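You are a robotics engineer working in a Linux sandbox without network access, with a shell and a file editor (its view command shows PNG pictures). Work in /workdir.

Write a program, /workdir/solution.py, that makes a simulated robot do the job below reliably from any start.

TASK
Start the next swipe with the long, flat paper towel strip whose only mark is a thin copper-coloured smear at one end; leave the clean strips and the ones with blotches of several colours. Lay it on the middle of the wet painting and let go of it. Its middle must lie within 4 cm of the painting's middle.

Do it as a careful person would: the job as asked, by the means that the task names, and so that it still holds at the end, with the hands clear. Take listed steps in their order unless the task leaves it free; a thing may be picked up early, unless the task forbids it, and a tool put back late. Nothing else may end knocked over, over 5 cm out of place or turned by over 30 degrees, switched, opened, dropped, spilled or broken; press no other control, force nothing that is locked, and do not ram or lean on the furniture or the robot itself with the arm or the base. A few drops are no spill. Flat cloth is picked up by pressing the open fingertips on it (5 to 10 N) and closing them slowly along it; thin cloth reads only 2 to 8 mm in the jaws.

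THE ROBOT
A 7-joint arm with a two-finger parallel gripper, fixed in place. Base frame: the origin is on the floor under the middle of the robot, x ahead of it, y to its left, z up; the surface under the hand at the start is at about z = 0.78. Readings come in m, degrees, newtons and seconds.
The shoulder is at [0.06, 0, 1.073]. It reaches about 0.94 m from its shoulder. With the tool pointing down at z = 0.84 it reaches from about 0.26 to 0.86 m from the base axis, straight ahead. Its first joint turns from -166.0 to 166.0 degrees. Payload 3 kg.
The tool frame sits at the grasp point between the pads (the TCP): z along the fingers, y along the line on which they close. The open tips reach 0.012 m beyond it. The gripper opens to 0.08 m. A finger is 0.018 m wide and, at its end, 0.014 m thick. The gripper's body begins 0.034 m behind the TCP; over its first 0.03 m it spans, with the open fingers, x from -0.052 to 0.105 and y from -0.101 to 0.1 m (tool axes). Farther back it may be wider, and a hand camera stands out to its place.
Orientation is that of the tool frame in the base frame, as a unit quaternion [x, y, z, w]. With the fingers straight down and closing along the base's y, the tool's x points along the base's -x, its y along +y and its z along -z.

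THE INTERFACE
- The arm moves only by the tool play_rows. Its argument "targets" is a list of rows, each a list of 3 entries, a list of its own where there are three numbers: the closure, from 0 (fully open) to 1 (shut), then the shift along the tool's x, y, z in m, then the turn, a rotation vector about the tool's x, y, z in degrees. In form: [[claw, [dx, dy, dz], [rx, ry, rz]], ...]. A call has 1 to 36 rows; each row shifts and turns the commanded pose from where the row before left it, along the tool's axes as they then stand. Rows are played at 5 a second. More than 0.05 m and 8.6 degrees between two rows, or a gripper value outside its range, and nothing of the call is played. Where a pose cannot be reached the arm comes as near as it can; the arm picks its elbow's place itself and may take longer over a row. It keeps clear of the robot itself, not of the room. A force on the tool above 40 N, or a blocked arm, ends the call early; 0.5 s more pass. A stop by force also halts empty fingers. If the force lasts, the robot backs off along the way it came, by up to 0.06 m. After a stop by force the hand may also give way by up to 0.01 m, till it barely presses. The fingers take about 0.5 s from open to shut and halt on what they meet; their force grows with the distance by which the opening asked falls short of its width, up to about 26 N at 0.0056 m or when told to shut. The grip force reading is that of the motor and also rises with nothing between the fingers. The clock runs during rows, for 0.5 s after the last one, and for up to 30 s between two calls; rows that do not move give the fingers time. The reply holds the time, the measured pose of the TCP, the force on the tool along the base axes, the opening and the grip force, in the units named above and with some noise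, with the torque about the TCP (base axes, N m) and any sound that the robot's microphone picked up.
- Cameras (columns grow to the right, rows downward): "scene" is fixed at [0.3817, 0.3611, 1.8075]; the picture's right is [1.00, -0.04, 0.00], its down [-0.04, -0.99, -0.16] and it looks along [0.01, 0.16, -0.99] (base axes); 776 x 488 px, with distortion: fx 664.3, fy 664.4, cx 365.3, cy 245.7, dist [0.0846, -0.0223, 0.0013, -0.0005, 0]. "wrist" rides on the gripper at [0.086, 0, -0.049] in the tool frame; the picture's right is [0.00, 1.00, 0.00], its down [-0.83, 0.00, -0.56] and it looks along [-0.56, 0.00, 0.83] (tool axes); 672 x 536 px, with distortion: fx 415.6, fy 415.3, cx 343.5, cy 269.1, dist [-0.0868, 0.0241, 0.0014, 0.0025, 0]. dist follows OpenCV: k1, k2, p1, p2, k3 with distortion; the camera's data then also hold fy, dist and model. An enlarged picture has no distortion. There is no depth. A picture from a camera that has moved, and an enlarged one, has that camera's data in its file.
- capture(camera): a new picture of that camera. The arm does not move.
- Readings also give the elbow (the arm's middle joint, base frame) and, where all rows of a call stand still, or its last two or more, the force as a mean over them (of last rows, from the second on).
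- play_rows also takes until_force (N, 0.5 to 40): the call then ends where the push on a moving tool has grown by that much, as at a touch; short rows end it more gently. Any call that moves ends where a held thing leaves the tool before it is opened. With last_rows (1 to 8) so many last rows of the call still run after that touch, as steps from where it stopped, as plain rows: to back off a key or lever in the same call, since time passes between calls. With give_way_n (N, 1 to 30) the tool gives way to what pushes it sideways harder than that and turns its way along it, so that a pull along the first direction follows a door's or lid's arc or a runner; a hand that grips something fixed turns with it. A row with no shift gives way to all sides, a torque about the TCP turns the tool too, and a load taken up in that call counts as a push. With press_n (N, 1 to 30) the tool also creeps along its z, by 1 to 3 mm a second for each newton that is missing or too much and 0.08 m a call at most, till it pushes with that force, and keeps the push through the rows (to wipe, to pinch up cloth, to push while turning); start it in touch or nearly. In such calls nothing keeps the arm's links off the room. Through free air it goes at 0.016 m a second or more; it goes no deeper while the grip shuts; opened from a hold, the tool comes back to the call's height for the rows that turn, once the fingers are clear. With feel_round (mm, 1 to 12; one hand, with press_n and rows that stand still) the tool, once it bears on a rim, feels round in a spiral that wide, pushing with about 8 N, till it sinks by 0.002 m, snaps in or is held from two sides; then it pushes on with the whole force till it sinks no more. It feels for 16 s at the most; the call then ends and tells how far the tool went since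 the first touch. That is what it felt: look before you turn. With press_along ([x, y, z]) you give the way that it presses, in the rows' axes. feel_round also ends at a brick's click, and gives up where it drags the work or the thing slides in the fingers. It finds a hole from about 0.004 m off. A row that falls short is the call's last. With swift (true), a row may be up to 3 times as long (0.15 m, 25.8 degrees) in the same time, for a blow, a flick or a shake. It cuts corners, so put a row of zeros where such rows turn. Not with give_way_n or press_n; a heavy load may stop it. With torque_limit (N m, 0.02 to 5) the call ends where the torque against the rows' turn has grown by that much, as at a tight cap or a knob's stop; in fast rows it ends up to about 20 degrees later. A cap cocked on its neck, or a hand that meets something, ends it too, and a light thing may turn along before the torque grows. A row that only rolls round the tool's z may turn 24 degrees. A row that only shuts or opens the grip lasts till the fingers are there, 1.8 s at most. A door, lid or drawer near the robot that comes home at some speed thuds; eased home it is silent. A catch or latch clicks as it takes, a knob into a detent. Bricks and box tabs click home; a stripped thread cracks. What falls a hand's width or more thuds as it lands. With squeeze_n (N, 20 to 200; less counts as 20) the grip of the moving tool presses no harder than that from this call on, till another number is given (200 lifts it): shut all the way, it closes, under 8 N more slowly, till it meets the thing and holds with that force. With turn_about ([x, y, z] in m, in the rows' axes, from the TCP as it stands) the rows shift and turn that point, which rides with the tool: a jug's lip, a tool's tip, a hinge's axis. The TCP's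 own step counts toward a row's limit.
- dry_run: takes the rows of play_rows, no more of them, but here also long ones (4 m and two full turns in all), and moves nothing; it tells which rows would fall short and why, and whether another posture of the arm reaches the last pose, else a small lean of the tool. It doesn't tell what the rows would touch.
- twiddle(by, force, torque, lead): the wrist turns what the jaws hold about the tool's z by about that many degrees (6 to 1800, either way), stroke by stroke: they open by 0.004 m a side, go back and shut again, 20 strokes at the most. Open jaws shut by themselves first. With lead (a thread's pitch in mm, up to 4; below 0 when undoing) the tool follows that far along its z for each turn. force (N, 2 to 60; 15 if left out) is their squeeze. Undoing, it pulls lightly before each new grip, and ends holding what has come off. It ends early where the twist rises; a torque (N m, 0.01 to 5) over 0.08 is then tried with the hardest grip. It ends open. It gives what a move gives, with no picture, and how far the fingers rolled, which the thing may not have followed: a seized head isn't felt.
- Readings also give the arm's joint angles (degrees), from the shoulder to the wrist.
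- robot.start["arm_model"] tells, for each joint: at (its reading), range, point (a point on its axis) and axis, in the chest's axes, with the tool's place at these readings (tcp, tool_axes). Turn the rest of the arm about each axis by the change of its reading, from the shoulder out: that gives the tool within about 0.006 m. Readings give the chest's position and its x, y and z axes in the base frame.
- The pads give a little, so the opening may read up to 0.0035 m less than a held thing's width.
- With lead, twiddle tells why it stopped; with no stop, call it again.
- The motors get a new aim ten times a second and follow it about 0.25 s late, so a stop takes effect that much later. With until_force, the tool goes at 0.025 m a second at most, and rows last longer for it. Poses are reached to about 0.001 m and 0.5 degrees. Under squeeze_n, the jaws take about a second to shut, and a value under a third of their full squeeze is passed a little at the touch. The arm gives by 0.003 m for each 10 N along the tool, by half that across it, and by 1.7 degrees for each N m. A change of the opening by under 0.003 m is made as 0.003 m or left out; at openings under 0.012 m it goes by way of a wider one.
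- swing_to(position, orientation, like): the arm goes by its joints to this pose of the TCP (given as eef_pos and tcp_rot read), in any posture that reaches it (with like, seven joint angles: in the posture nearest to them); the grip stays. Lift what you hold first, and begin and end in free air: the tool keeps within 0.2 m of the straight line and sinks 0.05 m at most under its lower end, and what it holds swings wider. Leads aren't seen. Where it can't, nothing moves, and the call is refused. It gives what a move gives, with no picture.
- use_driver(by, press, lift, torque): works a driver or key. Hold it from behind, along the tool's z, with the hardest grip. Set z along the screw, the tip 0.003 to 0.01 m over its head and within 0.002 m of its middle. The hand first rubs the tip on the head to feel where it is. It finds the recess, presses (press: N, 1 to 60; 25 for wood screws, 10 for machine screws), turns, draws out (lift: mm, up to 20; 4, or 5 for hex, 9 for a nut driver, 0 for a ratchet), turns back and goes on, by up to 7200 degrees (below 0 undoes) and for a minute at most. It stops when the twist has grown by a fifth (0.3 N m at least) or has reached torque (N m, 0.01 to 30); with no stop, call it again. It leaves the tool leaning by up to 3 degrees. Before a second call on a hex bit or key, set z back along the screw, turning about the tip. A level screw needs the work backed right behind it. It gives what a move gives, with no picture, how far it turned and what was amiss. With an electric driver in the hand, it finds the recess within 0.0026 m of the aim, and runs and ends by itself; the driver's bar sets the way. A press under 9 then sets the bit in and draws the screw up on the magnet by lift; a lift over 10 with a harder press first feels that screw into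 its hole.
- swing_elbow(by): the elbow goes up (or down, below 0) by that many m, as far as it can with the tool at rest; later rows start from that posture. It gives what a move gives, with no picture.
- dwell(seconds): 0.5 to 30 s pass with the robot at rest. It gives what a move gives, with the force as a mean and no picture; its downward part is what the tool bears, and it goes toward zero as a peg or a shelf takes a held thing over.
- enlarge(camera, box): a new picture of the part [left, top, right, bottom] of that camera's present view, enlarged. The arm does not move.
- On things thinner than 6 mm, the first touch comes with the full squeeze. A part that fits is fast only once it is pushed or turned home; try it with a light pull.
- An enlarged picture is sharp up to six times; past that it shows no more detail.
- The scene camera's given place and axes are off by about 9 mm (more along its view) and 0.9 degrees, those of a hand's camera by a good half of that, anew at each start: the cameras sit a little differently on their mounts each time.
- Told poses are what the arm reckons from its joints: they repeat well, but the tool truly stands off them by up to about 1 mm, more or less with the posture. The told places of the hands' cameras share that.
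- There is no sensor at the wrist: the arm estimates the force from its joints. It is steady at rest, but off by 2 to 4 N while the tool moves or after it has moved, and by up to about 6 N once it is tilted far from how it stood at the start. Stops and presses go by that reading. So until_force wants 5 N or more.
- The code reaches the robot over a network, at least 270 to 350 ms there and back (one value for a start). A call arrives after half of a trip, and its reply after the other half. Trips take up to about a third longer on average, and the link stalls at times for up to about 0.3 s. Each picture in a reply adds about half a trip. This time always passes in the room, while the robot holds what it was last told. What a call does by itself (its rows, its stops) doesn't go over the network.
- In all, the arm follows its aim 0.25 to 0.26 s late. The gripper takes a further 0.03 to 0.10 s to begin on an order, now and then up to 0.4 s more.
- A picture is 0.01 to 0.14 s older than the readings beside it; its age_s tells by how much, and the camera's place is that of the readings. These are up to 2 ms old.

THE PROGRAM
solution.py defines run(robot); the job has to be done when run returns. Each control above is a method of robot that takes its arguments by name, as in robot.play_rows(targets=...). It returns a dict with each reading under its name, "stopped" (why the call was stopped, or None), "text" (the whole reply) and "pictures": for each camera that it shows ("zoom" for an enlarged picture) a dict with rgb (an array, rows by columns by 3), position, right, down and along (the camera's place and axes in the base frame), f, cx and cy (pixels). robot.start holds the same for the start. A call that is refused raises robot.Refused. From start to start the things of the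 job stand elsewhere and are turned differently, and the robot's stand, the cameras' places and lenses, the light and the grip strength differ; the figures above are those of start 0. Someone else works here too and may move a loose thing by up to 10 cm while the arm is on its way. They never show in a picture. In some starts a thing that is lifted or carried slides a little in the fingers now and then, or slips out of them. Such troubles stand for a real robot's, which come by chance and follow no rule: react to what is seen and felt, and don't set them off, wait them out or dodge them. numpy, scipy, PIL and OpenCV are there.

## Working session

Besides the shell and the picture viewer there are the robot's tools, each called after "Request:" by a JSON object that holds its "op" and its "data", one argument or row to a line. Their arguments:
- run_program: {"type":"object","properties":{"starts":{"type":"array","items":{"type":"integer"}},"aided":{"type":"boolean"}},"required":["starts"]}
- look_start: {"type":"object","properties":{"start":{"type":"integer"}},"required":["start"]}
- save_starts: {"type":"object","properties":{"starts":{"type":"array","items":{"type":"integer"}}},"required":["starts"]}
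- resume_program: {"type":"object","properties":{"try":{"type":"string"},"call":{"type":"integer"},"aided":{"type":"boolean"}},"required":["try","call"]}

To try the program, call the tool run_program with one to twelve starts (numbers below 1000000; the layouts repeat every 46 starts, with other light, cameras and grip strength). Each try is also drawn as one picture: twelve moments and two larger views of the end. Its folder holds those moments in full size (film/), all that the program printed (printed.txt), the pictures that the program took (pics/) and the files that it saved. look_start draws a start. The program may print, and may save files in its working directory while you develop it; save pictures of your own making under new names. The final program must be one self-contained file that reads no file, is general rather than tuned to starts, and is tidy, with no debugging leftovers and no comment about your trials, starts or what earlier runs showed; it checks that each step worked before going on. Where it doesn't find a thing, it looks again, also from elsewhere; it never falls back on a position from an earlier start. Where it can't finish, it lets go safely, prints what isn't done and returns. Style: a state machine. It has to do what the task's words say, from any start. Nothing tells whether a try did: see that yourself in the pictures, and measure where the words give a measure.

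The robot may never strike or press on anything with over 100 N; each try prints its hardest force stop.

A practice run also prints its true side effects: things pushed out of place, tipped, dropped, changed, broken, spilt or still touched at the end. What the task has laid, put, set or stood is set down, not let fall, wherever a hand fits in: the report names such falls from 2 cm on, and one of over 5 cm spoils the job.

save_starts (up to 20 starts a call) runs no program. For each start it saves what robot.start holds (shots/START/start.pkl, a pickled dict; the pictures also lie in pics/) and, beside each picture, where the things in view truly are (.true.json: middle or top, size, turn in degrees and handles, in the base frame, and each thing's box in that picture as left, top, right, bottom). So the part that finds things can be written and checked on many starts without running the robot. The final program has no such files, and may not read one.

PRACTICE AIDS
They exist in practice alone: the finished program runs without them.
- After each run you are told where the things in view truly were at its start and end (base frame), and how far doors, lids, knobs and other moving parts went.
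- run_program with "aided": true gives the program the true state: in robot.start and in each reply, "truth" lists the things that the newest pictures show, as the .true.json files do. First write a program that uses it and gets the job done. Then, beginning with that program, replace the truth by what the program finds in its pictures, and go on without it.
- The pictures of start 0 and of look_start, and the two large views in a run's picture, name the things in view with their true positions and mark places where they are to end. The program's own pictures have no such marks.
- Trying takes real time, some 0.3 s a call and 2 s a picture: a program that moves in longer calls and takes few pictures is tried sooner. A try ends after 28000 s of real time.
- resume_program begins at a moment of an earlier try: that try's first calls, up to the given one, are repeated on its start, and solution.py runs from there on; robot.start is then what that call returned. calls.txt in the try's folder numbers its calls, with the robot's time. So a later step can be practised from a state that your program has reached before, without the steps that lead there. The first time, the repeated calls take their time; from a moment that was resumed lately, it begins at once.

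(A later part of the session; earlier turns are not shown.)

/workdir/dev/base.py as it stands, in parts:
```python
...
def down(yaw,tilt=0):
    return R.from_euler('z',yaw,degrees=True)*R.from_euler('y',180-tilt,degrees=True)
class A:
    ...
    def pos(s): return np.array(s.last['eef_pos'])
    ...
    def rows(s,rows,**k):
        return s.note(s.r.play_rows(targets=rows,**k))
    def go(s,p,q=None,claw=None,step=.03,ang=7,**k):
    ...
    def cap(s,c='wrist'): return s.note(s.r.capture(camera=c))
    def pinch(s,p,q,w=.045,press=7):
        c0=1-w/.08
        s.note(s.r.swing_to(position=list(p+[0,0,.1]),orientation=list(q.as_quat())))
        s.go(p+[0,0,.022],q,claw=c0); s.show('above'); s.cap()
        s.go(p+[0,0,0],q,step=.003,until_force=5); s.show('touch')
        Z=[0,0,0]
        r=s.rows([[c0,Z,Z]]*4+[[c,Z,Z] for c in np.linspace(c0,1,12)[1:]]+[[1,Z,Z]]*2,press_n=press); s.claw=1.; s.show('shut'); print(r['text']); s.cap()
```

Request:
{"op": "run_program", "data": {
  "starts": [0,1],
  "aided": true
}}

```text
start 0: the program ran to its end; ended at 24 s after 18 calls; force stops 0; side effects: strip is still touched; picture: runs/005_start0/film.png
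truly, at the start (base frame, m): copper-stained paper strip middle [0.202, 0.507, 0.781], its own corners [[0.312, 0.548, 0.782], [0.272, 0.601, 0.782], [0.093, 0.465, 0.78], [0.133, 0.413, 0.787]], 100% lying open; wet painting middle [0.556, 0.681, 0.801], turned 41.0 degrees; paper towel strip middle [0.618, 0.246, 0.785], its own corners [[0.732, 0.268, 0.791], [0.707, 0.321, 0.783], [0.504, 0.224, 0.78], [0.53, 0.17, 0.78]], 100% lying open; paper towel strip middle [0.613, 0.262, 0.781], its own corners [[0.686, 0.33, 0.781], [0.634, 0.36, 0.782], [0.54, 0.195, 0.78], [0.592, 0.165, 0.78]], 100% lying open; old paint brush middle [0.661, 0.221, 0.789], turned 42.0 degrees; paper towel strip middle [0.62, 0.264, 0.783], its own corners [[0.727, 0.308, 0.78], [0.691, 0.356, 0.783], [0.512, 0.219, 0.78], [0.549, 0.171, 0.782]], 100% lying open; ball stylus middle [0.656, 0.186, 0.786], turned 46.0 degrees; paper towel strip middle [0.614, 0.271, 0.78], its own corners [[0.674, 0.339, 0.78], [0.618, 0.361, 0.782], [0.555, 0.204, 0.78], [0.61, 0.181, 0.78]], 100% lying open; paper towel strip middle [0.617, 0.271, 0.782], its own corners [[0.705, 0.347, 0.781], [0.656, 0.381, 0.781], [0.528, 0.196, 0.78], [0.578, 0.162, 0.78]], 100% lying open; paper towel strip middle [0.629, 0.273, 0.782], its own corners [[0.731, 0.329, 0.78], [0.689, 0.373, 0.781], [0.527, 0.217, 0.781], [0.569, 0.173, 0.782]], 100% lying open; dial middle [0.58, -0.071, 0.828], turned to 0.0 degrees (shut 0.0, open 355.0); paper towel strip middle [0.304, 0.304, 0.78], its own corners [[0.372, 0.21, 0.78], [0.41, 0.256, 0.78], [0.236, 0.399, 0.78], [0.198, 0.352, 0.78]], 100% lying open; paper towel strip middle [0.638, 0.283, 0.781], its own corners [[0.719, 0.366, 0.78], [0.667, 0.396, 0.782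], [0.556, 0.2, 0.781], [0.608, 0.17, 0.781]], 100% lying open; ball stylus middle [0.693, 0.202, 0.785], turned 50.0 degrees; kitchen timer middle [0.58, -0.071, 0.797], turned 150.0 degrees; ball stylus middle [0.704, 0.203, 0.783], turned 49.0 degrees
truly, at the end (base frame, m): copper-stained paper strip middle [0.26, 0.545, 1.021], its own corners [[0.304, 0.541, 0.958], [0.256, 0.586, 0.963], [0.204, 0.526, 0.987], [0.222, 0.504, 0.986]], 31% lying open; wet painting middle [0.556, 0.681, 0.801], turned 41.0 degrees; used paper strip middle [0.215, 0.65, 0.783], its own corners [[0.235, 0.571, 0.782], [0.283, 0.605, 0.782], [0.194, 0.728, 0.782], [0.149, 0.697, 0.782]], 100% lying open; used paper strip middle [0.184, 0.72, 0.785], its own corners [[0.158, 0.646, 0.782], [0.224, 0.65, 0.782], [0.195, 0.722, 0.784], [0.137, 0.754, 0.787]], 84% lying open; paper towel strip middle [0.304, 0.304, 0.78], its own corners [[0.372, 0.21, 0.78], [0.41, 0.256, 0.78], [0.236, 0.399, 0.78], [0.198, 0.352, 0.78]], 100% lying open; drip pad middle [0.486, 0.626, 0.781], its own corners [[0.89, 0.618, 0.781], [0.478, 1.03, 0.781], [0.082, 0.634, 0.781], [0.494, 0.222, 0.781]], 100% lying open; torch igniter middle [-0.088, 0.725, 0.908], slid to -0.0 (shut 0.0, open 0.006); torch gas knob middle [-0.106, 0.742, 0.936], turned to 0.0 degrees (shut 0.0, open 90.0); silicone spatula middle [0.172, 0.884, 0.834], turned 175.0 degrees; paint cup middle [0.213, 0.88, 0.802], turned 135.0 degrees; paint cup middle [0.31, 0.885, 0.801], turned 135.0 degrees; butane torch middle [-0.12, 0.757, 0.853], turned 135.0 degrees
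truly, parts that move: dial turns from 0 (shut) to 355 (open) degrees: 0 at the start, 0 to 0 on the way, 0 at the end; torch igniter slides from 0 (shut) to 6 (open) mm: -0 at the start, -0 to -0 on the way, -0 at the end; torch gas knob turns from 0 (shut) to 90 (open) degrees: 0 at the start, 0 to 0 on the way, 0 at the end
above t 3.1 [0.1467, 0.4643, 0.8016] F [0.7, -0.2, 0.1] op 0.04 0.1 stop None | [0.202, 0.507, 0.781] [[0.312, 0.548, 0.782], [0.272, 0.601, 0.782], [0.092, 0.465, 0.78], [0.132, 0.413, 0.78]] 1.0 0.782
touch t 5.5 [0.1464, 0.4646, 0.7939] F [-0.8, 1.3, 1.3] op 0.04 0.0 stop stopped in row 5: the force on the tool changed by as much as was asked; the commanded pose now lies on the row's line, as far along as the tool got | [0.202, 0.507, 0.781] [[0.312, 0.548, 0.782], [0.272, 0.601, 0.782], [0.093, 0.466, 0.78], [0.132, 0.413, 0.78]] 1.0 0.782
shut t 11.3 [0.1467, 0.465, 0.7938] F [-1.4, -0.2, 6.2] op 0.0019 19.3 stop None | [0.2, 0.503, 0.784] [[0.308, 0.541, 0.782], [0.269, 0.594, 0.782], [0.103, 0.454, 0.78], [0.124, 0.427, 0.78]] 0.84 0.798
clock: 11.3
eef_pos: [0.1467, 0.465, 0.7938]
tcp_rot: [-0.317, 0.948, 0.002, 0.001]
force: [-1.4, -0.2, 6.2]
mean force: [-0.93, -0.22, 6.79]
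wrist_torque: [0.12, 0.03, 0.17]
opening: 0.0019
grip_force: 19.3
joint angles: [54.2, 22.4, 21.3, 140.8, -24.2, 19.6, 60.0]
elbow: [0.1479, 0.173, 1.3361]
joints allow a turn about the tool's z of: [110.0, -300.0]
chest position: [0.0001, -0.0, 1.0729]
chest axes: [[1.0, 0.0, 0.0], [0.0, 1.0, 0.0001], [0.0, -0.0001, 1.0]]
lift t 13.0 [0.1462, 0.4629, 0.8171] F [-0.6, 0.6, -0.2] op 0.0019 19.5 stop None | [0.199, 0.5, 0.797] [[0.304, 0.538, 0.782], [0.263, 0.59, 0.782], [0.105, 0.448, 0.793], [0.122, 0.427, 0.793]] 0.8 0.82
lift t 14.8 [0.1464, 0.4657, 0.8598] F [-0.9, -0.1, 0.1] op 0.0019 19.1 stop None | [0.194, 0.497, 0.829] [[0.285, 0.524, 0.782], [0.245, 0.576, 0.782], [0.105, 0.451, 0.836], [0.122, 0.43, 0.835]] 0.67 0.863
lift t 17.1 [0.1461, 0.4641, 0.9197] F [-0.3, 0.7, 0.0] op 0.0019 18.9 stop None | [0.183, 0.488, 0.883] [[0.234, 0.486, 0.803], [0.189, 0.535, 0.807], [0.105, 0.45, 0.896], [0.122, 0.428, 0.895]] 0.39 0.923
lift t 19.9 [0.1461, 0.4637, 1.0297] F [-0.7, -0.2, -0.7] op 0.0019 18.4 stop None | [0.183, 0.488, 0.993] [[0.234, 0.487, 0.913], [0.19, 0.535, 0.917], [0.105, 0.45, 1.006], [0.122, 0.428, 1.005]] 0.39 1.033
tilt t 23.0 [0.2267, 0.5248, 1.0307] F [-1.1, -0.8, -0.1] op 0.0019 19.4 stop None | [0.26, 0.545, 1.021] [[0.306, 0.542, 0.958], [0.257, 0.586, 0.963], [0.204, 0.526, 0.987], [0.222, 0.504, 0.986]] 0.31 1.073

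start 1: the program ran to its end; ended at 26 s after 18 calls; force stops 0; side effects: strip is still touched; picture: runs/005_start1/film.png
truly, at the start (base frame, m): copper-stained paper strip middle [0.273, 0.436, 0.781], its own corners [[0.382, 0.477, 0.782], [0.343, 0.53, 0.782], [0.164, 0.394, 0.78], [0.204, 0.342, 0.787]], 100% lying open; wet painting middle [0.597, 0.651, 0.801], turned 42.0 degrees; torch igniter middle [-0.018, 0.654, 0.908], slid to -0.0 (shut 0.0, open 0.006); used paper strip middle [0.286, 0.579, 0.783], its own corners [[0.306, 0.501, 0.782], [0.353, 0.534, 0.782], [0.264, 0.657, 0.782], [0.22, 0.626, 0.782]], 100% lying open; butane torch middle [-0.049, 0.686, 0.853], turned 135.0 degrees; used paper strip middle [0.255, 0.649, 0.785], its own corners [[0.229, 0.576, 0.782], [0.294, 0.579, 0.782], [0.266, 0.652, 0.784], [0.208, 0.683, 0.787]], 84% lying open; paper towel strip middle [0.375, 0.233, 0.78], its own corners [[0.443, 0.139, 0.78], [0.481, 0.185, 0.78], [0.307, 0.328, 0.78], [0.269, 0.281, 0.78]], 100% lying open
truly, at the end (base frame, m): copper-stained paper strip middle [0.306, 0.466, 0.962], its own corners [[0.327, 0.449, 0.86], [0.286, 0.5, 0.864], [0.285, 0.485, 0.996], [0.324, 0.439, 0.993]], 13% lying open; wet painting middle [0.597, 0.651, 0.801], turned 42.0 degrees; used paper strip middle [0.286, 0.579, 0.783], its own corners [[0.306, 0.501, 0.782], [0.353, 0.534, 0.782], [0.264, 0.657, 0.782], [0.22, 0.626, 0.782]], 100% lying open; used paper strip middle [0.255, 0.649, 0.785], its own corners [[0.229, 0.576, 0.782], [0.294, 0.579, 0.782], [0.266, 0.652, 0.784], [0.208, 0.683, 0.787]], 84% lying open; paper towel strip middle [0.375, 0.233, 0.78], its own corners [[0.443, 0.139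, 0.78], [0.481, 0.185, 0.78], [0.307, 0.328, 0.78], [0.269, 0.281, 0.78]], 100% lying open; drip pad middle [0.556, 0.555, 0.781], its own corners [[0.96, 0.547, 0.781], [0.549, 0.959, 0.781], [0.153, 0.563, 0.781], [0.564, 0.151, 0.781]], 100% lying open; torch igniter middle [-0.018, 0.654, 0.908], slid to -0.0 (shut 0.0, open 0.006); silicone spatula middle [0.243, 0.813, 0.834], turned 175.0 degrees; paint cup middle [0.284, 0.81, 0.802], turned 135.0 degrees; paint cup middle [0.381, 0.814, 0.801], turned 135.0 degrees; butane torch middle [-0.049, 0.686, 0.853], turned 135.0 degrees
truly, parts that move: torch igniter slides from 0 (shut) to 6 (open) mm: -0 at the start, -0 to -0 on the way, -0 at the end
above t 5.6 [0.2164, 0.3944, 0.8013] F [-0.9, -0.3, -0.8] op 0.04 0.1 stop None | [0.273, 0.436, 0.781] [[0.382, 0.477, 0.782], [0.343, 0.53, 0.782], [0.163, 0.394, 0.78], [0.203, 0.342, 0.78]] 1.0 0.782
touch t 8.0 [0.2169, 0.3941, 0.7938] F [-0.2, -0.6, -0.7] op 0.04 0.0 stop stopped in row 5: the force on the tool changed by as much as was asked; the commanded pose now lies on the row's line, as far along as the tool got | [0.273, 0.436, 0.781] [[0.382, 0.477, 0.782], [0.343, 0.53, 0.782], [0.163, 0.395, 0.78], [0.203, 0.342, 0.78]] 1.0 0.782
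shut t 12.5 [0.2174, 0.3945, 0.7934] F [-1.8, -2.7, 12.7] op 0.0018 25.7 stop None | [0.265, 0.429, 0.782] [[0.368, 0.465, 0.782], [0.329, 0.518, 0.782], [0.18, 0.407, 0.78], [0.218, 0.354, 0.78]] 0.91 0.796
clock: 12.5
eef_pos: [0.2174, 0.3945, 0.7934]
tcp_rot: [0.896, -0.443, 0.0, -0.003]
force: [-1.8, -2.7, 12.7]
mean force: [-0.47, -1.02, 6.89]
wrist_torque: [-0.02, 0.09, -0.04]
opening: 0.0018
grip_force: 25.7
joint angles: [68.4, 15.9, -0.1, 150.6, 0.5, 13.1, -59.6]
elbow: [0.1211, 0.154, 1.3541]
joints allow a turn about the tool's z of: [220.0, -200.0]
chest position: [-0.0003, -0.0001, 1.0731]
chest axes: [[1.0, 0.0, 0.0001], [0.0, 1.0, 0.0001], [-0.0001, -0.0001, 1.0]]
lift t 14.2 [0.2171, 0.3935, 0.8172] F [-0.8, -1.2, -1.5] op 0.0018 25.3 stop None | [0.263, 0.427, 0.79] [[0.365, 0.462, 0.782], [0.325, 0.515, 0.782], [0.185, 0.409, 0.788], [0.217, 0.356, 0.791]] 0.86 0.819
lift t 16.2 [0.2175, 0.3929, 0.8597] F [-0.3, -0.1, -1.6] op 0.0018 25.7 stop None | [0.254, 0.419, 0.812] [[0.349, 0.449, 0.782], [0.309, 0.501, 0.782], [0.185, 0.408, 0.831], [0.217, 0.355, 0.833]] 0.78 0.862
lift t 18.7 [0.2173, 0.3932, 0.921] F [-0.6, 0.2, -1.3] op 0.0018 26.1 stop None | [0.239, 0.408, 0.855] [[0.309, 0.415, 0.782], [0.274, 0.471, 0.782], [0.185, 0.408, 0.892], [0.217, 0.355, 0.894]] 0.54 0.923
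lift t 21.8 [0.2181, 0.3932, 1.0296] F [0.1, 0.0, -1.4] op 0.0018 25.0 stop None | [0.221, 0.397, 0.957] [[0.245, 0.376, 0.854], [0.205, 0.428, 0.855], [0.184, 0.408, 1.001], [0.217, 0.355, 1.003]] 0.18 1.032
tilt t 25.2 [0.297, 0.4549, 1.03] F [-1.1, -0.1, -2.0] op 0.0018 25.5 stop None | [0.307, 0.466, 0.962] [[0.328, 0.45, 0.86], [0.287, 0.501, 0.864], [0.285, 0.485, 0.996], [0.324, 0.439, 0.993]] 0.13 1.029
```

View /workdir/runs/005_start0/film.png

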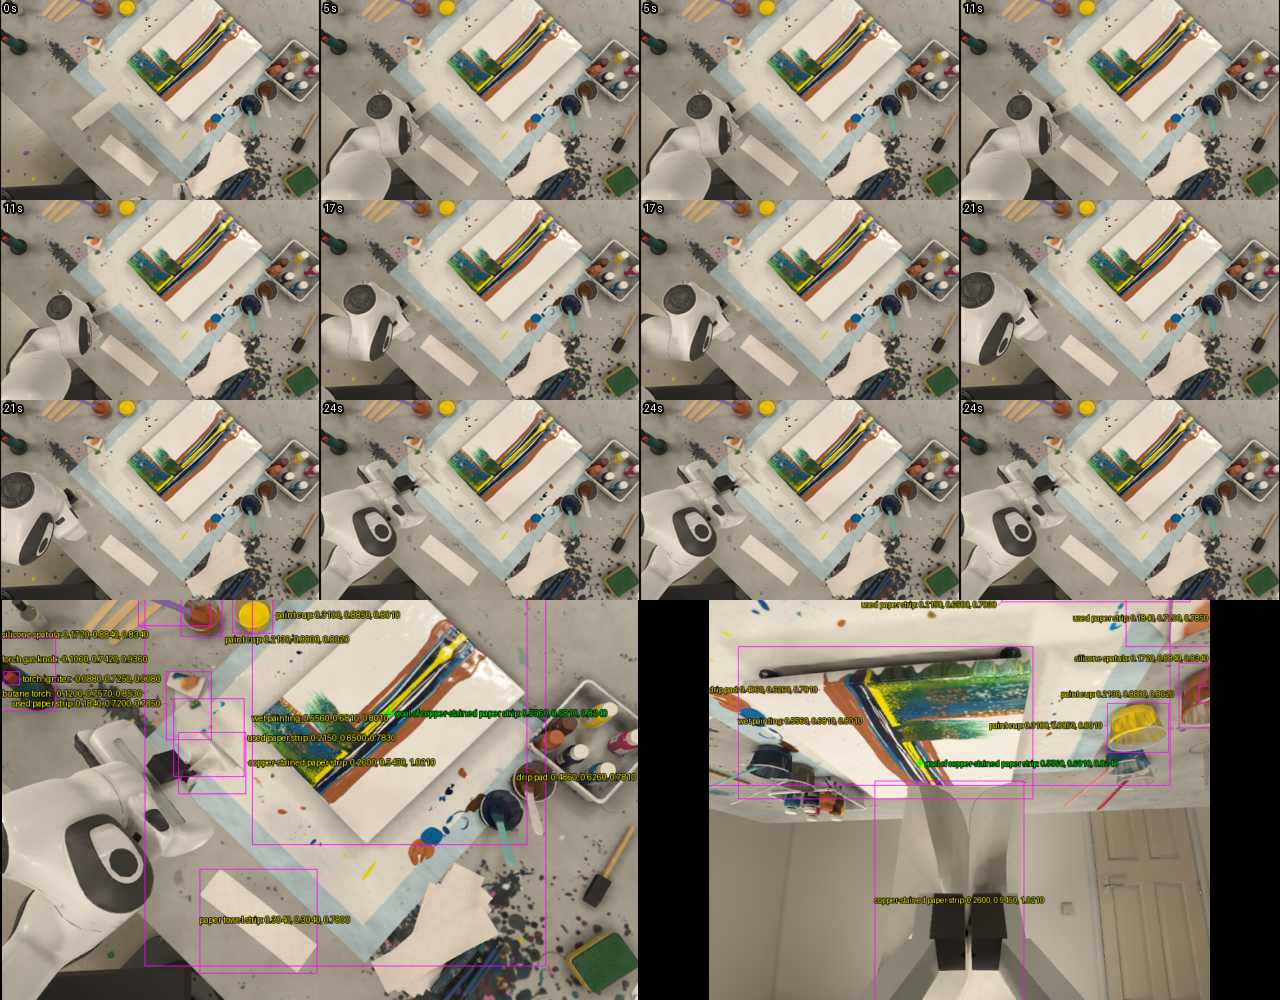

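```bash
cd /workdir; cat > dev/mont.py <<'E'
import sys,cv2,numpy as np,os
out,cols,w=sys.argv[1],int(sys.argv[2]),int(sys.argv[3]); fs=sys.argv[4:]
h=int(w*.75); ims=[]
for f in fs:
    i=cv2.imread(f); k=min(w/i.shape[1],h/i.shape[0]); i=cv2.resize(i,None,fx=k,fy=k,interpolation=cv2.INTER_AREA)
    c=np.zeros((h,w,3),np.uint8); c[:i.shape[0],:i.shape[1]]=i[:h,:w]
    p=f.split('/'); cv2.putText(c,(p[1] if len(p)>2 else '')+' '+p[-1][:-4],(3,12),0,.4,(0,0,255),1); ims.append(c)
while len(ims)%cols: ims.append(ims[0]*0)
cv2.imwrite(out,np.vstack([np.hstack(ims[i:i+cols]) for i in range(0,len(ims),cols)]))
E
python dev/mont.py pics/a.png 4 380 runs/005_start0/pics/*wrist.png runs/005_start1/pics/*wrist.png; ls runs/005_start0/film
```

```text
00_0s.png
01_5s.png
02_5s.png
03_11s.png
04_11s.png
05_17s.png
06_17s.png
07_21s.png
08_21s.png
09_24s.png
10_24s.png
11_24s.png
```

View /workdir/pics/a.png

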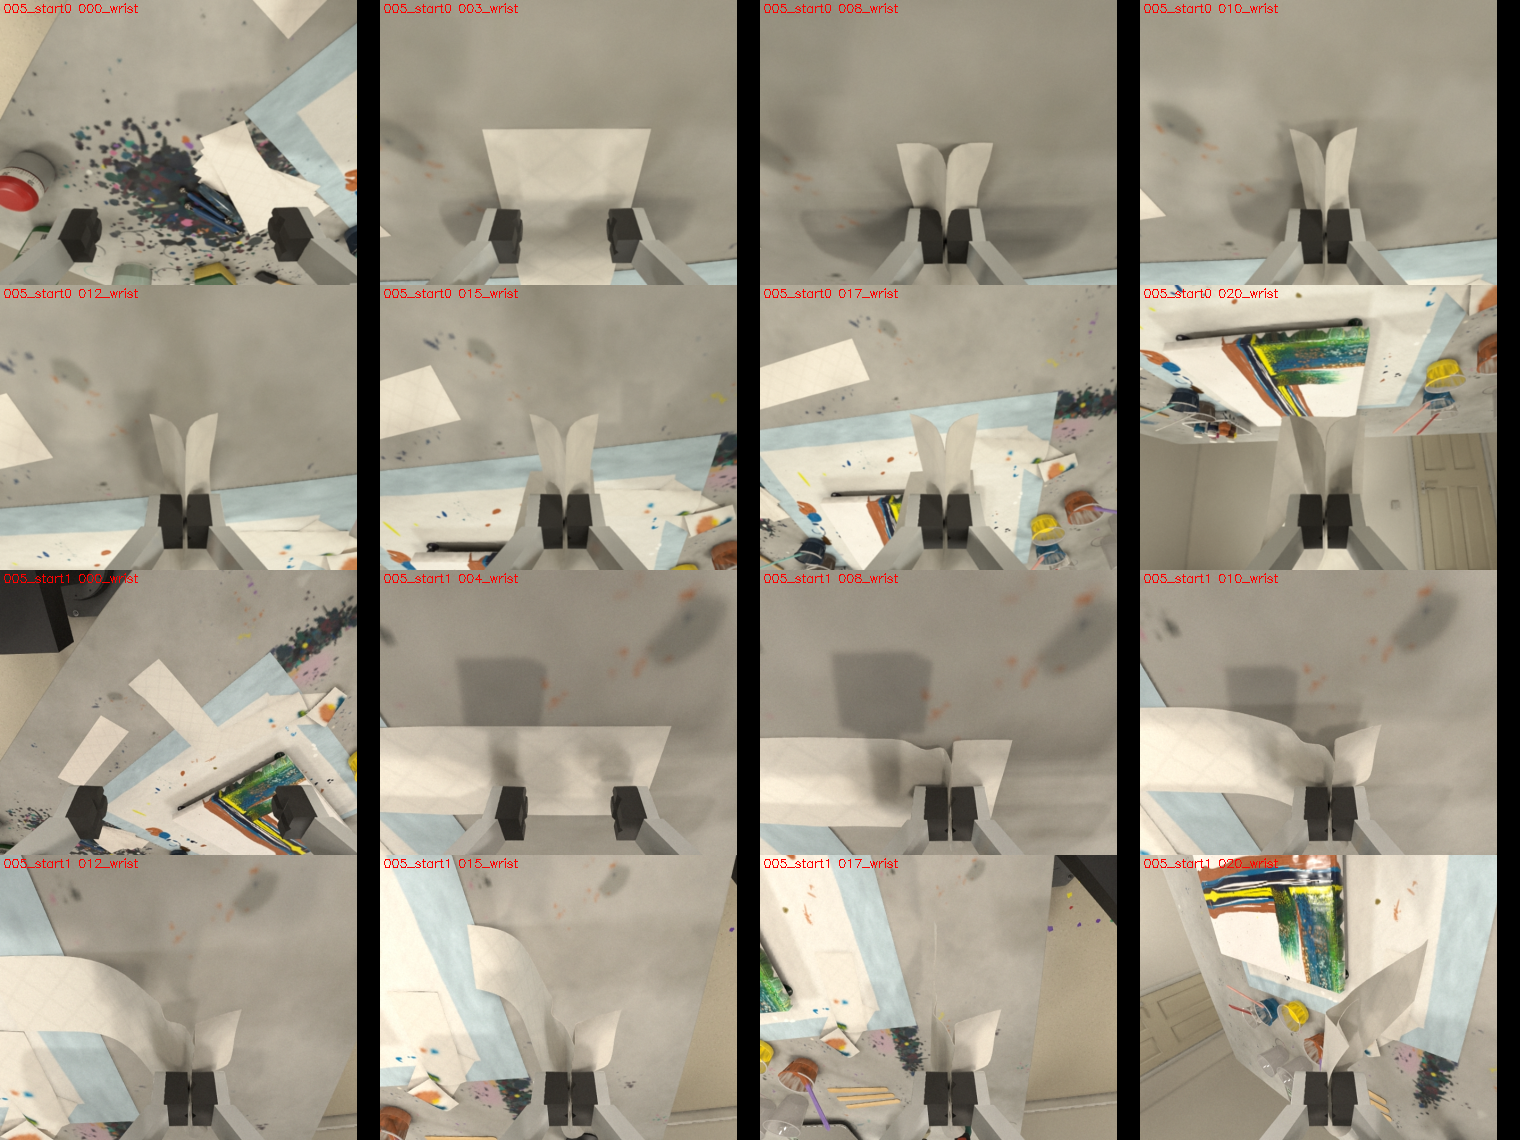

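```bash
cd /workdir; sed -i "s/ print(r\['text'\]); s.cap()/ s.cap()/" dev/base.py
cat > dev/exp2.py <<'E'
SH=np.array([.06,0,1.073])
def reach(z,tilt):
    a=np.radians(tilt+23)
    return .225*np.sin(a)+np.sqrt(.708**2-(z-SH[2]+.225*np.cos(a))**2)
def rep(a,tag,P,d):
    c=a.T['copper-stained paper strip']; n=np.cross([0,0,1],d)
    f=lambda p:tuple(int(round(1000*v)) for v in ((np.array(p)-P)@d,(np.array(p)-P)@n,p[2]-.821))
    print(tag,'tcp',f(a.pos),'op',a.last['opening'],'mid',f(c['centre']),[f(p) for p in c['own_corners']],c['lies_open'],c['top_z'],a.last['stopped'] or '')
def lay(a,robot):
    P=np.array(a.T['wet painting']['centre']); P[2]=.821
    d=P-SH; d[2]=0; Rr=np.linalg.norm(d); d/=Rr; az=np.degrees(np.arctan2(d[1],d[0]))
    up=np.array([0,0,1.])
    s0=min(.112-.07,reach(.92,35)-Rr)
    a.go(P+(s0-.1)*d+.16*up,down(az,20)); rep(a,'near',P,d)
    a.go(P+s0*d+.13*up,down(az,35),step=.015); a.cap('scene');a.cap(); rep(a,'over',P,d)
    for s,h,t in ((s0,.09,35),(s0-.015,.07,32),(s0-.035,.055,26),(s0-.055,.04,20),(s0-.07,.03,15),(-.08,.022,10)):
        a.go(P+s*d+h*up,down(az,t),step=.008); rep(a,'lay',P,d)
    a.cap()
    Z=[0,0,0]
    a.rows([[c,Z,Z] for c in np.linspace(1,.2,8)]); a.claw=.2; rep(a,'open',P,d); a.cap()
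    a.go(a.pos+.1*up-.03*d); rep(a,'up',P,d); a.cap()
    a.go(a.pos+.1*up-.3*d); a.cap('scene');a.cap(); rep(a,'end',P,d)
def run(robot):
    a=A(robot)
    c=a.T['copper-stained paper strip']; oc=np.array(c['own_corners']); cc=np.array(c['centre'])
    ax=oc[1]-oc[2]; ax[2]=0; yaw=np.degrees(np.arctan2(ax[1],ax[0])); ax/=np.linalg.norm(ax)
    p=cc-.08*ax; p[2]=.78
    q=down(yaw)
    a.pinch(p,q,w=.05)
    a.go(p+[0,0,.2],q,step=.02); a.cap(); rep(a,'lift',p,ax)
    lay(a,robot)
E
cat dev/base.py dev/exp2.py > solution.py
```

```text
(no output)
```

Request:
{"op": "run_program", "data": {
  "starts": [14],
  "aided": true
}}

```text
start 14: the program ran to its end; ended at 40 s after 26 calls; force stops 0; side effects: none; picture: runs/006_start14/film.png
truly, at the start (base frame, m): copper-stained paper strip middle [0.238, 0.542, 0.781], its own corners [[0.347, 0.584, 0.782], [0.307, 0.636, 0.782], [0.128, 0.5, 0.78], [0.169, 0.449, 0.787]], 100% lying open; wet painting middle [0.56, 0.748, 0.801], turned -135.0 degrees; paper towel strip middle [0.339, 0.339, 0.78], its own corners [[0.407, 0.245, 0.78], [0.445, 0.291, 0.78], [0.271, 0.434, 0.78], [0.233, 0.387, 0.78]], 100% lying open; used paper strip middle [0.251, 0.685, 0.783], its own corners [[0.271, 0.607, 0.782], [0.318, 0.64, 0.782], [0.229, 0.763, 0.782], [0.185, 0.732, 0.782]], 100% lying open; used paper strip middle [0.219, 0.755, 0.785], its own corners [[0.193, 0.682, 0.782], [0.259, 0.685, 0.782], [0.231, 0.758, 0.784], [0.173, 0.789, 0.787]], 84% lying open; torch igniter middle [-0.053, 0.76, 0.908], slid to -0.0 (shut 0.0, open 0.006); torch gas knob middle [-0.071, 0.778, 0.936], turned to 0.0 degrees (shut 0.0, open 90.0); butane torch middle [-0.085, 0.792, 0.853],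 turned 135.0 degrees
truly, at the end (base frame, m): copper-stained paper strip middle [0.548, 0.743, 0.825], its own corners [[0.626, 0.828, 0.828], [0.574, 0.802, 0.822], [0.477, 0.665, 0.821], [0.527, 0.645, 0.827]], 85% lying open; wet painting middle [0.56, 0.748, 0.801], turned -135.0 degrees; paper towel strip middle [0.339, 0.339, 0.78], its own corners [[0.407, 0.245, 0.78], [0.445, 0.291, 0.78], [0.271, 0.434, 0.78], [0.233, 0.387, 0.78]], 100% lying open; used paper strip middle [0.251, 0.685, 0.783], its own corners [[0.271, 0.607, 0.782], [0.318, 0.64, 0.782], [0.229, 0.763, 0.782], [0.185, 0.732, 0.782]], 100% lying open; drip pad middle [0.521, 0.661, 0.781], its own corners [[0.925, 0.653, 0.781], [0.513, 1.065, 0.781], [0.117, 0.669, 0.781], [0.529, 0.257, 0.781]], 100% lying open; paper towel strip middle [0.65, 0.307, 0.78], its own corners [[0.709, 0.375, 0.78], [0.654, 0.397, 0.782], [0.59, 0.239, 0.78], [0.646, 0.217, 0.78]], 100% lying open; paper towel strip middle [0.648, 0.298, 0.781], its own corners [[0.721, 0.365, 0.781], [0.669, 0.395, 0.782], [0.575, 0.23, 0.78], [0.627, 0.2, 0.78]], 100% lying open; paper towel strip middle [0.652, 0.307, 0.782], its own corners [[0.74, 0.382, 0.781], [0.691, 0.416, 0.781], [0.563, 0.231, 0.78], [0.613, 0.197, 0.78]], 100% lying open; paper towel strip middle [0.655, 0.299, 0.783], its own corners [[0.763, 0.344, 0.78], [0.726, 0.391, 0.783], [0.548, 0.254, 0.78], [0.584, 0.207, 0.782]], 100% lying open; paper towel strip middle [0.654, 0.281, 0.785], its own corners [[0.767, 0.303, 0.791], [0.742, 0.357, 0.783], [0.539, 0.259, 0.78], [0.566, 0.205, 0.78]], 100% lying open; paper towel strip middle [0.665, 0.308, 0.782], its own corners [[0.766, 0.365, 0.78], [0.725, 0.408, 0.781], [0.563, 0.252, 0.781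], [0.604, 0.209, 0.782]], 100% lying open; paper towel strip middle [0.673, 0.318, 0.781], its own corners [[0.755, 0.401, 0.78], [0.702, 0.431, 0.782], [0.591, 0.235, 0.781], [0.644, 0.206, 0.781]], 100% lying open; used paper strip middle [0.219, 0.755, 0.785], its own corners [[0.193, 0.682, 0.782], [0.259, 0.685, 0.782], [0.231, 0.758, 0.784], [0.173, 0.789, 0.787]], 85% lying open
truly, parts that move: torch igniter slides from 0 (shut) to 6 (open) mm: -0 at the start, -0 to -0 on the way, -0 at the end; torch gas knob turns from 0 (shut) to 90 (open) degrees: 0 at the start, 0 to 0 on the way, 0 at the end
above t 3.0 [0.1748, 0.4942, 0.8017] F [-1.5, 1.1, -0.3] op 0.05 0.1 stop None | [0.237, 0.542, 0.781] [[0.347, 0.583, 0.782], [0.307, 0.636, 0.782], [0.128, 0.501, 0.78], [0.168, 0.448, 0.78]] 1.0 0.782
touch t 5.4 [0.1746, 0.4935, 0.7935] F [-0.9, 0.1, 0.2] op 0.05 0.0 stop stopped in row 5: the force on the tool changed by as much as was asked; the commanded pose now lies on the row's line, as far along as the tool got | [0.237, 0.542, 0.781] [[0.347, 0.583, 0.782], [0.307, 0.636, 0.782], [0.128, 0.501, 0.78], [0.168, 0.448, 0.78]] 1.0 0.782
shut t 10.1 [0.1743, 0.4944, 0.7935] F [-0.4, 0.1, 5.4] op 0.002 21.5 stop None | [0.236, 0.536, 0.784] [[0.345, 0.569, 0.782], [0.308, 0.624, 0.782], [0.14, 0.492, 0.78], [0.167, 0.464, 0.78]] 0.84 0.8
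lift tcp (0, -1, 157) op 0.002 mid (49, 0, 116) [(93, -35, 35), (73, 28, 31), (-30, 14, 134), (-20, -24, 144)] 0.37 0.981 
near tcp (-102, -2, 159) op 0.002 mid (-52, 0, 134) [(-4, -33, 63), (-30, 27, 56), (-122, 13, 127), (-114, -26, 142)] 0.35 1.0 
over tcp (-2, 1, 131) op 0.002 mid (46, 3, 118) [(98, -35, 58), (67, 21, 43), (-16, 18, 98), (-9, -23, 111)] 0.33 0.988 
lay tcp (-2, 0, 89) op 0.002 mid (47, 2, 76) [(98, -35, 16), (66, 22, 2), (-15, 17, 56), (-8, -24, 69)] 0.33 0.946 
lay tcp (-16, 0, 71) op 0.002 mid (42, 4, 59) [(105, -31, 5), (66, 21, 0), (-32, 17, 39), (-24, -25, 51)] 0.47 0.924 
lay tcp (-37, 0, 55) op 0.002 mid (27, 6, 44) [(114, -19, 5), (58, 14, 0), (-56, 17, 25), (-47, -24, 36)] 0.56 0.903 
lay tcp (-57, 0, 39) op 0.002 mid (11, 5, 29) [(113, -17, 8), (58, 14, 1), (-79, 17, 11), (-68, -24, 22)] 0.65 0.881 
lay tcp (-72, 0, 31) op 0.002 mid (-4, 7, 18) [(104, -10, 7), (52, 17, 1), (-96, 18, 6), (-84, -24, 16)] 0.72 0.868 
lay tcp (-80, 1, 22) op 0.002 mid (-10, 8, 9) [(100, -8, 7), (49, 19, 1), (-107, 18, 0), (-93, -24, 7)] 0.74 0.852 
open tcp (-80, 1, 22) op 0.0643 mid (-11, 7, 4) [(103, -10, 7), (53, 18, 1), (-115, 23, 0), (-104, -30, 6)] 0.85 0.839 
up tcp (-110, -1, 121) op 0.0643 mid (-11, 7, 4) [(103, -10, 7), (53, 18, 1), (-115, 23, 0), (-104, -30, 6)] 0.85 0.839 
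end tcp (-410, -1, 221) op 0.0643 mid (-11, 7, 4) [(103, -10, 7), (53, 18, 1), (-115, 23, 0), (-104, -30, 6)] 0.85 0.839
```

```bash
cd /workdir; python dev/mont.py pics/a.png 4 380 $(ls runs/006_start14/pics/*.png | tail -n +3)
```

```text
(no output)
```

View /workdir/pics/a.png

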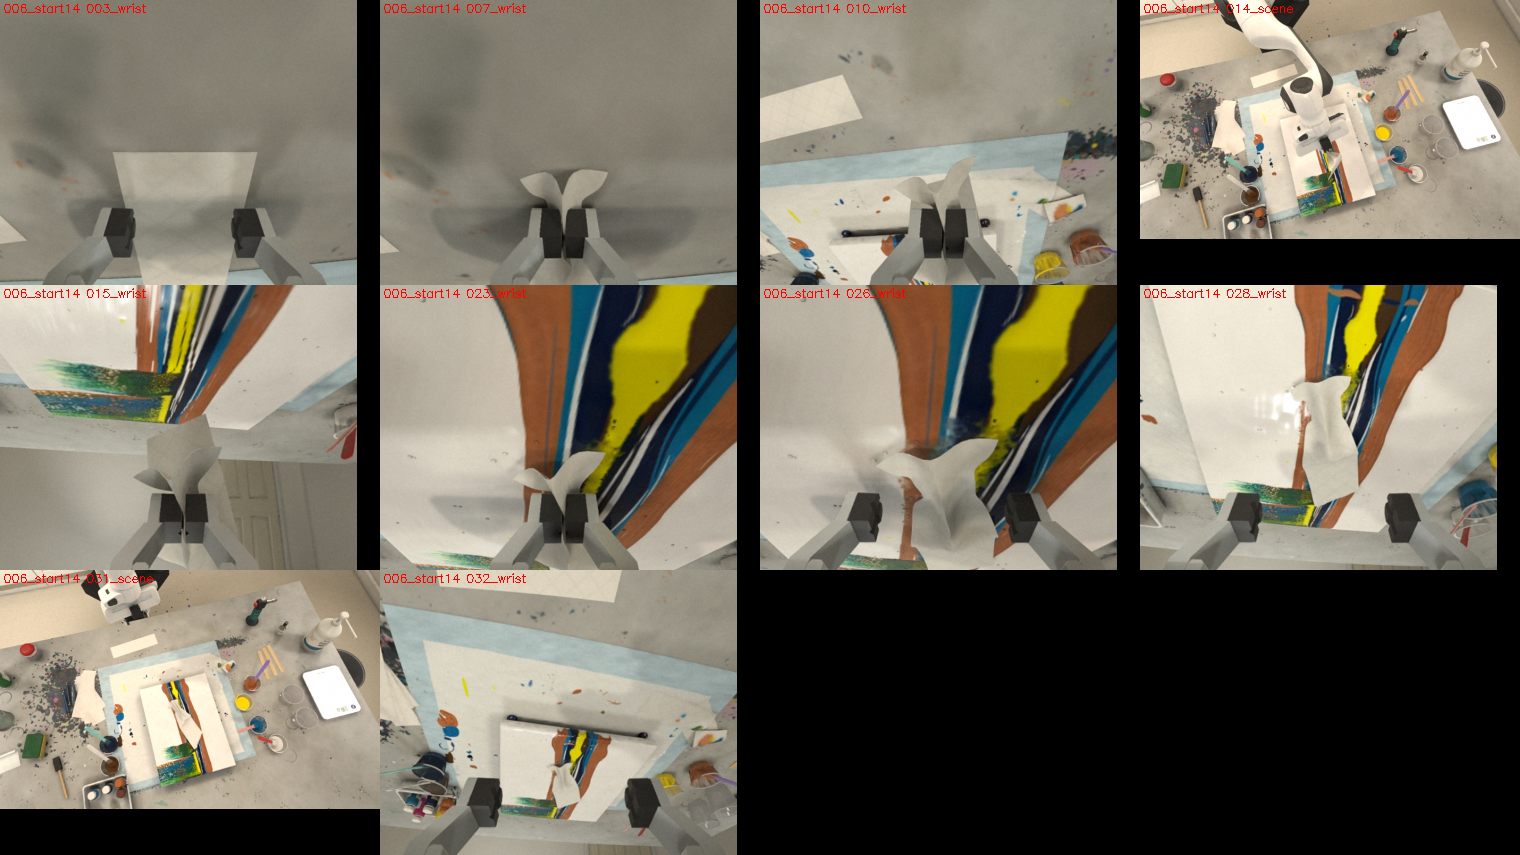

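```bash
cd /workdir; cat > dev/exp3.py <<'E'
SH=np.array([.06,0,1.073])
def reach(z,tilt):
    a=np.radians(tilt+23)
    return .225*np.sin(a)+np.sqrt(.708**2-(z-SH[2]+.225*np.cos(a))**2)
def rep(a,tag,P,d):
    c=a.T['copper-stained paper strip']; n=np.cross([0,0,1],d)
    f=lambda p:tuple(int(round(1000*v)) for v in ((np.array(p)-P)@d,(np.array(p)-P)@n,p[2]-P[2]))
    print(tag,'tcp',f(a.pos),'op',a.last['opening'],'mid',f(c['centre']),[f(p) for p in c['own_corners']],c['lies_open'],c['top_z'],'pad',a.T.get('drip pad',{}).get('top_z'),a.last['stopped'] or '')
def lay(a,robot,off):
    P=np.array(a.T['wet painting']['centre']); P[2]=.821
    d=P-SH; d[2]=0; Rr=np.linalg.norm(d); d/=Rr; az=np.degrees(np.arctan2(d[1],d[0]))
    up=np.array([0,0,1.])
    t=next((t for t in range(0,25) if reach(.85,t)>Rr-off),24); s=min(-off,reach(.85,t)-Rr); print('tilt',t,s)
    a.go(P+s*d+.09*up,down(az,t),step=.02); a.cap(); rep(a,'over',P,d)
    for h in (.06,.04,.024):
        a.go(P+s*d+h*up,down(az,t),step=.006); rep(a,'lay',P,d)
    a.cap()
    Z=[0,0,0]
    a.rows([[c,Z,Z] for c in np.linspace(1,.3,6)]); a.claw=.3; rep(a,'open',P,d)
    a.go(a.pos+.1*up-.05*d); rep(a,'up',P,d); a.cap()
def run(robot):
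    a=A(robot)
    c=a.T['copper-stained paper strip']; oc=np.array(c['own_corners']); cc=np.array(c['centre'])
    ax=oc[1]-oc[2]; ax[2]=0; yaw=np.degrees(np.arctan2(ax[1],ax[0])); ax/=np.linalg.norm(ax)
    off={.173:.03,.3:0.,.415:-.03}[round(a.pos[0],3)]
    p=cc-off*ax; p[2]=.78
    q=down(yaw)
    a.show=lambda t:None
    a.pinch(p,q,w=.04); rep(a,'shut',p,ax)
    a.go(p+[0,0,.04],q,step=.01); a.cap(); rep(a,'lift',p,ax)
    if a.T['drip pad']['top_z']>.80: return
    a.go(p+[0,0,.13],q,step=.02); a.cap(); rep(a,'lift',p,ax)
    lay(a,robot,off)
E
cat dev/base.py dev/exp3.py > solution.py
```

```text
(no output)
```

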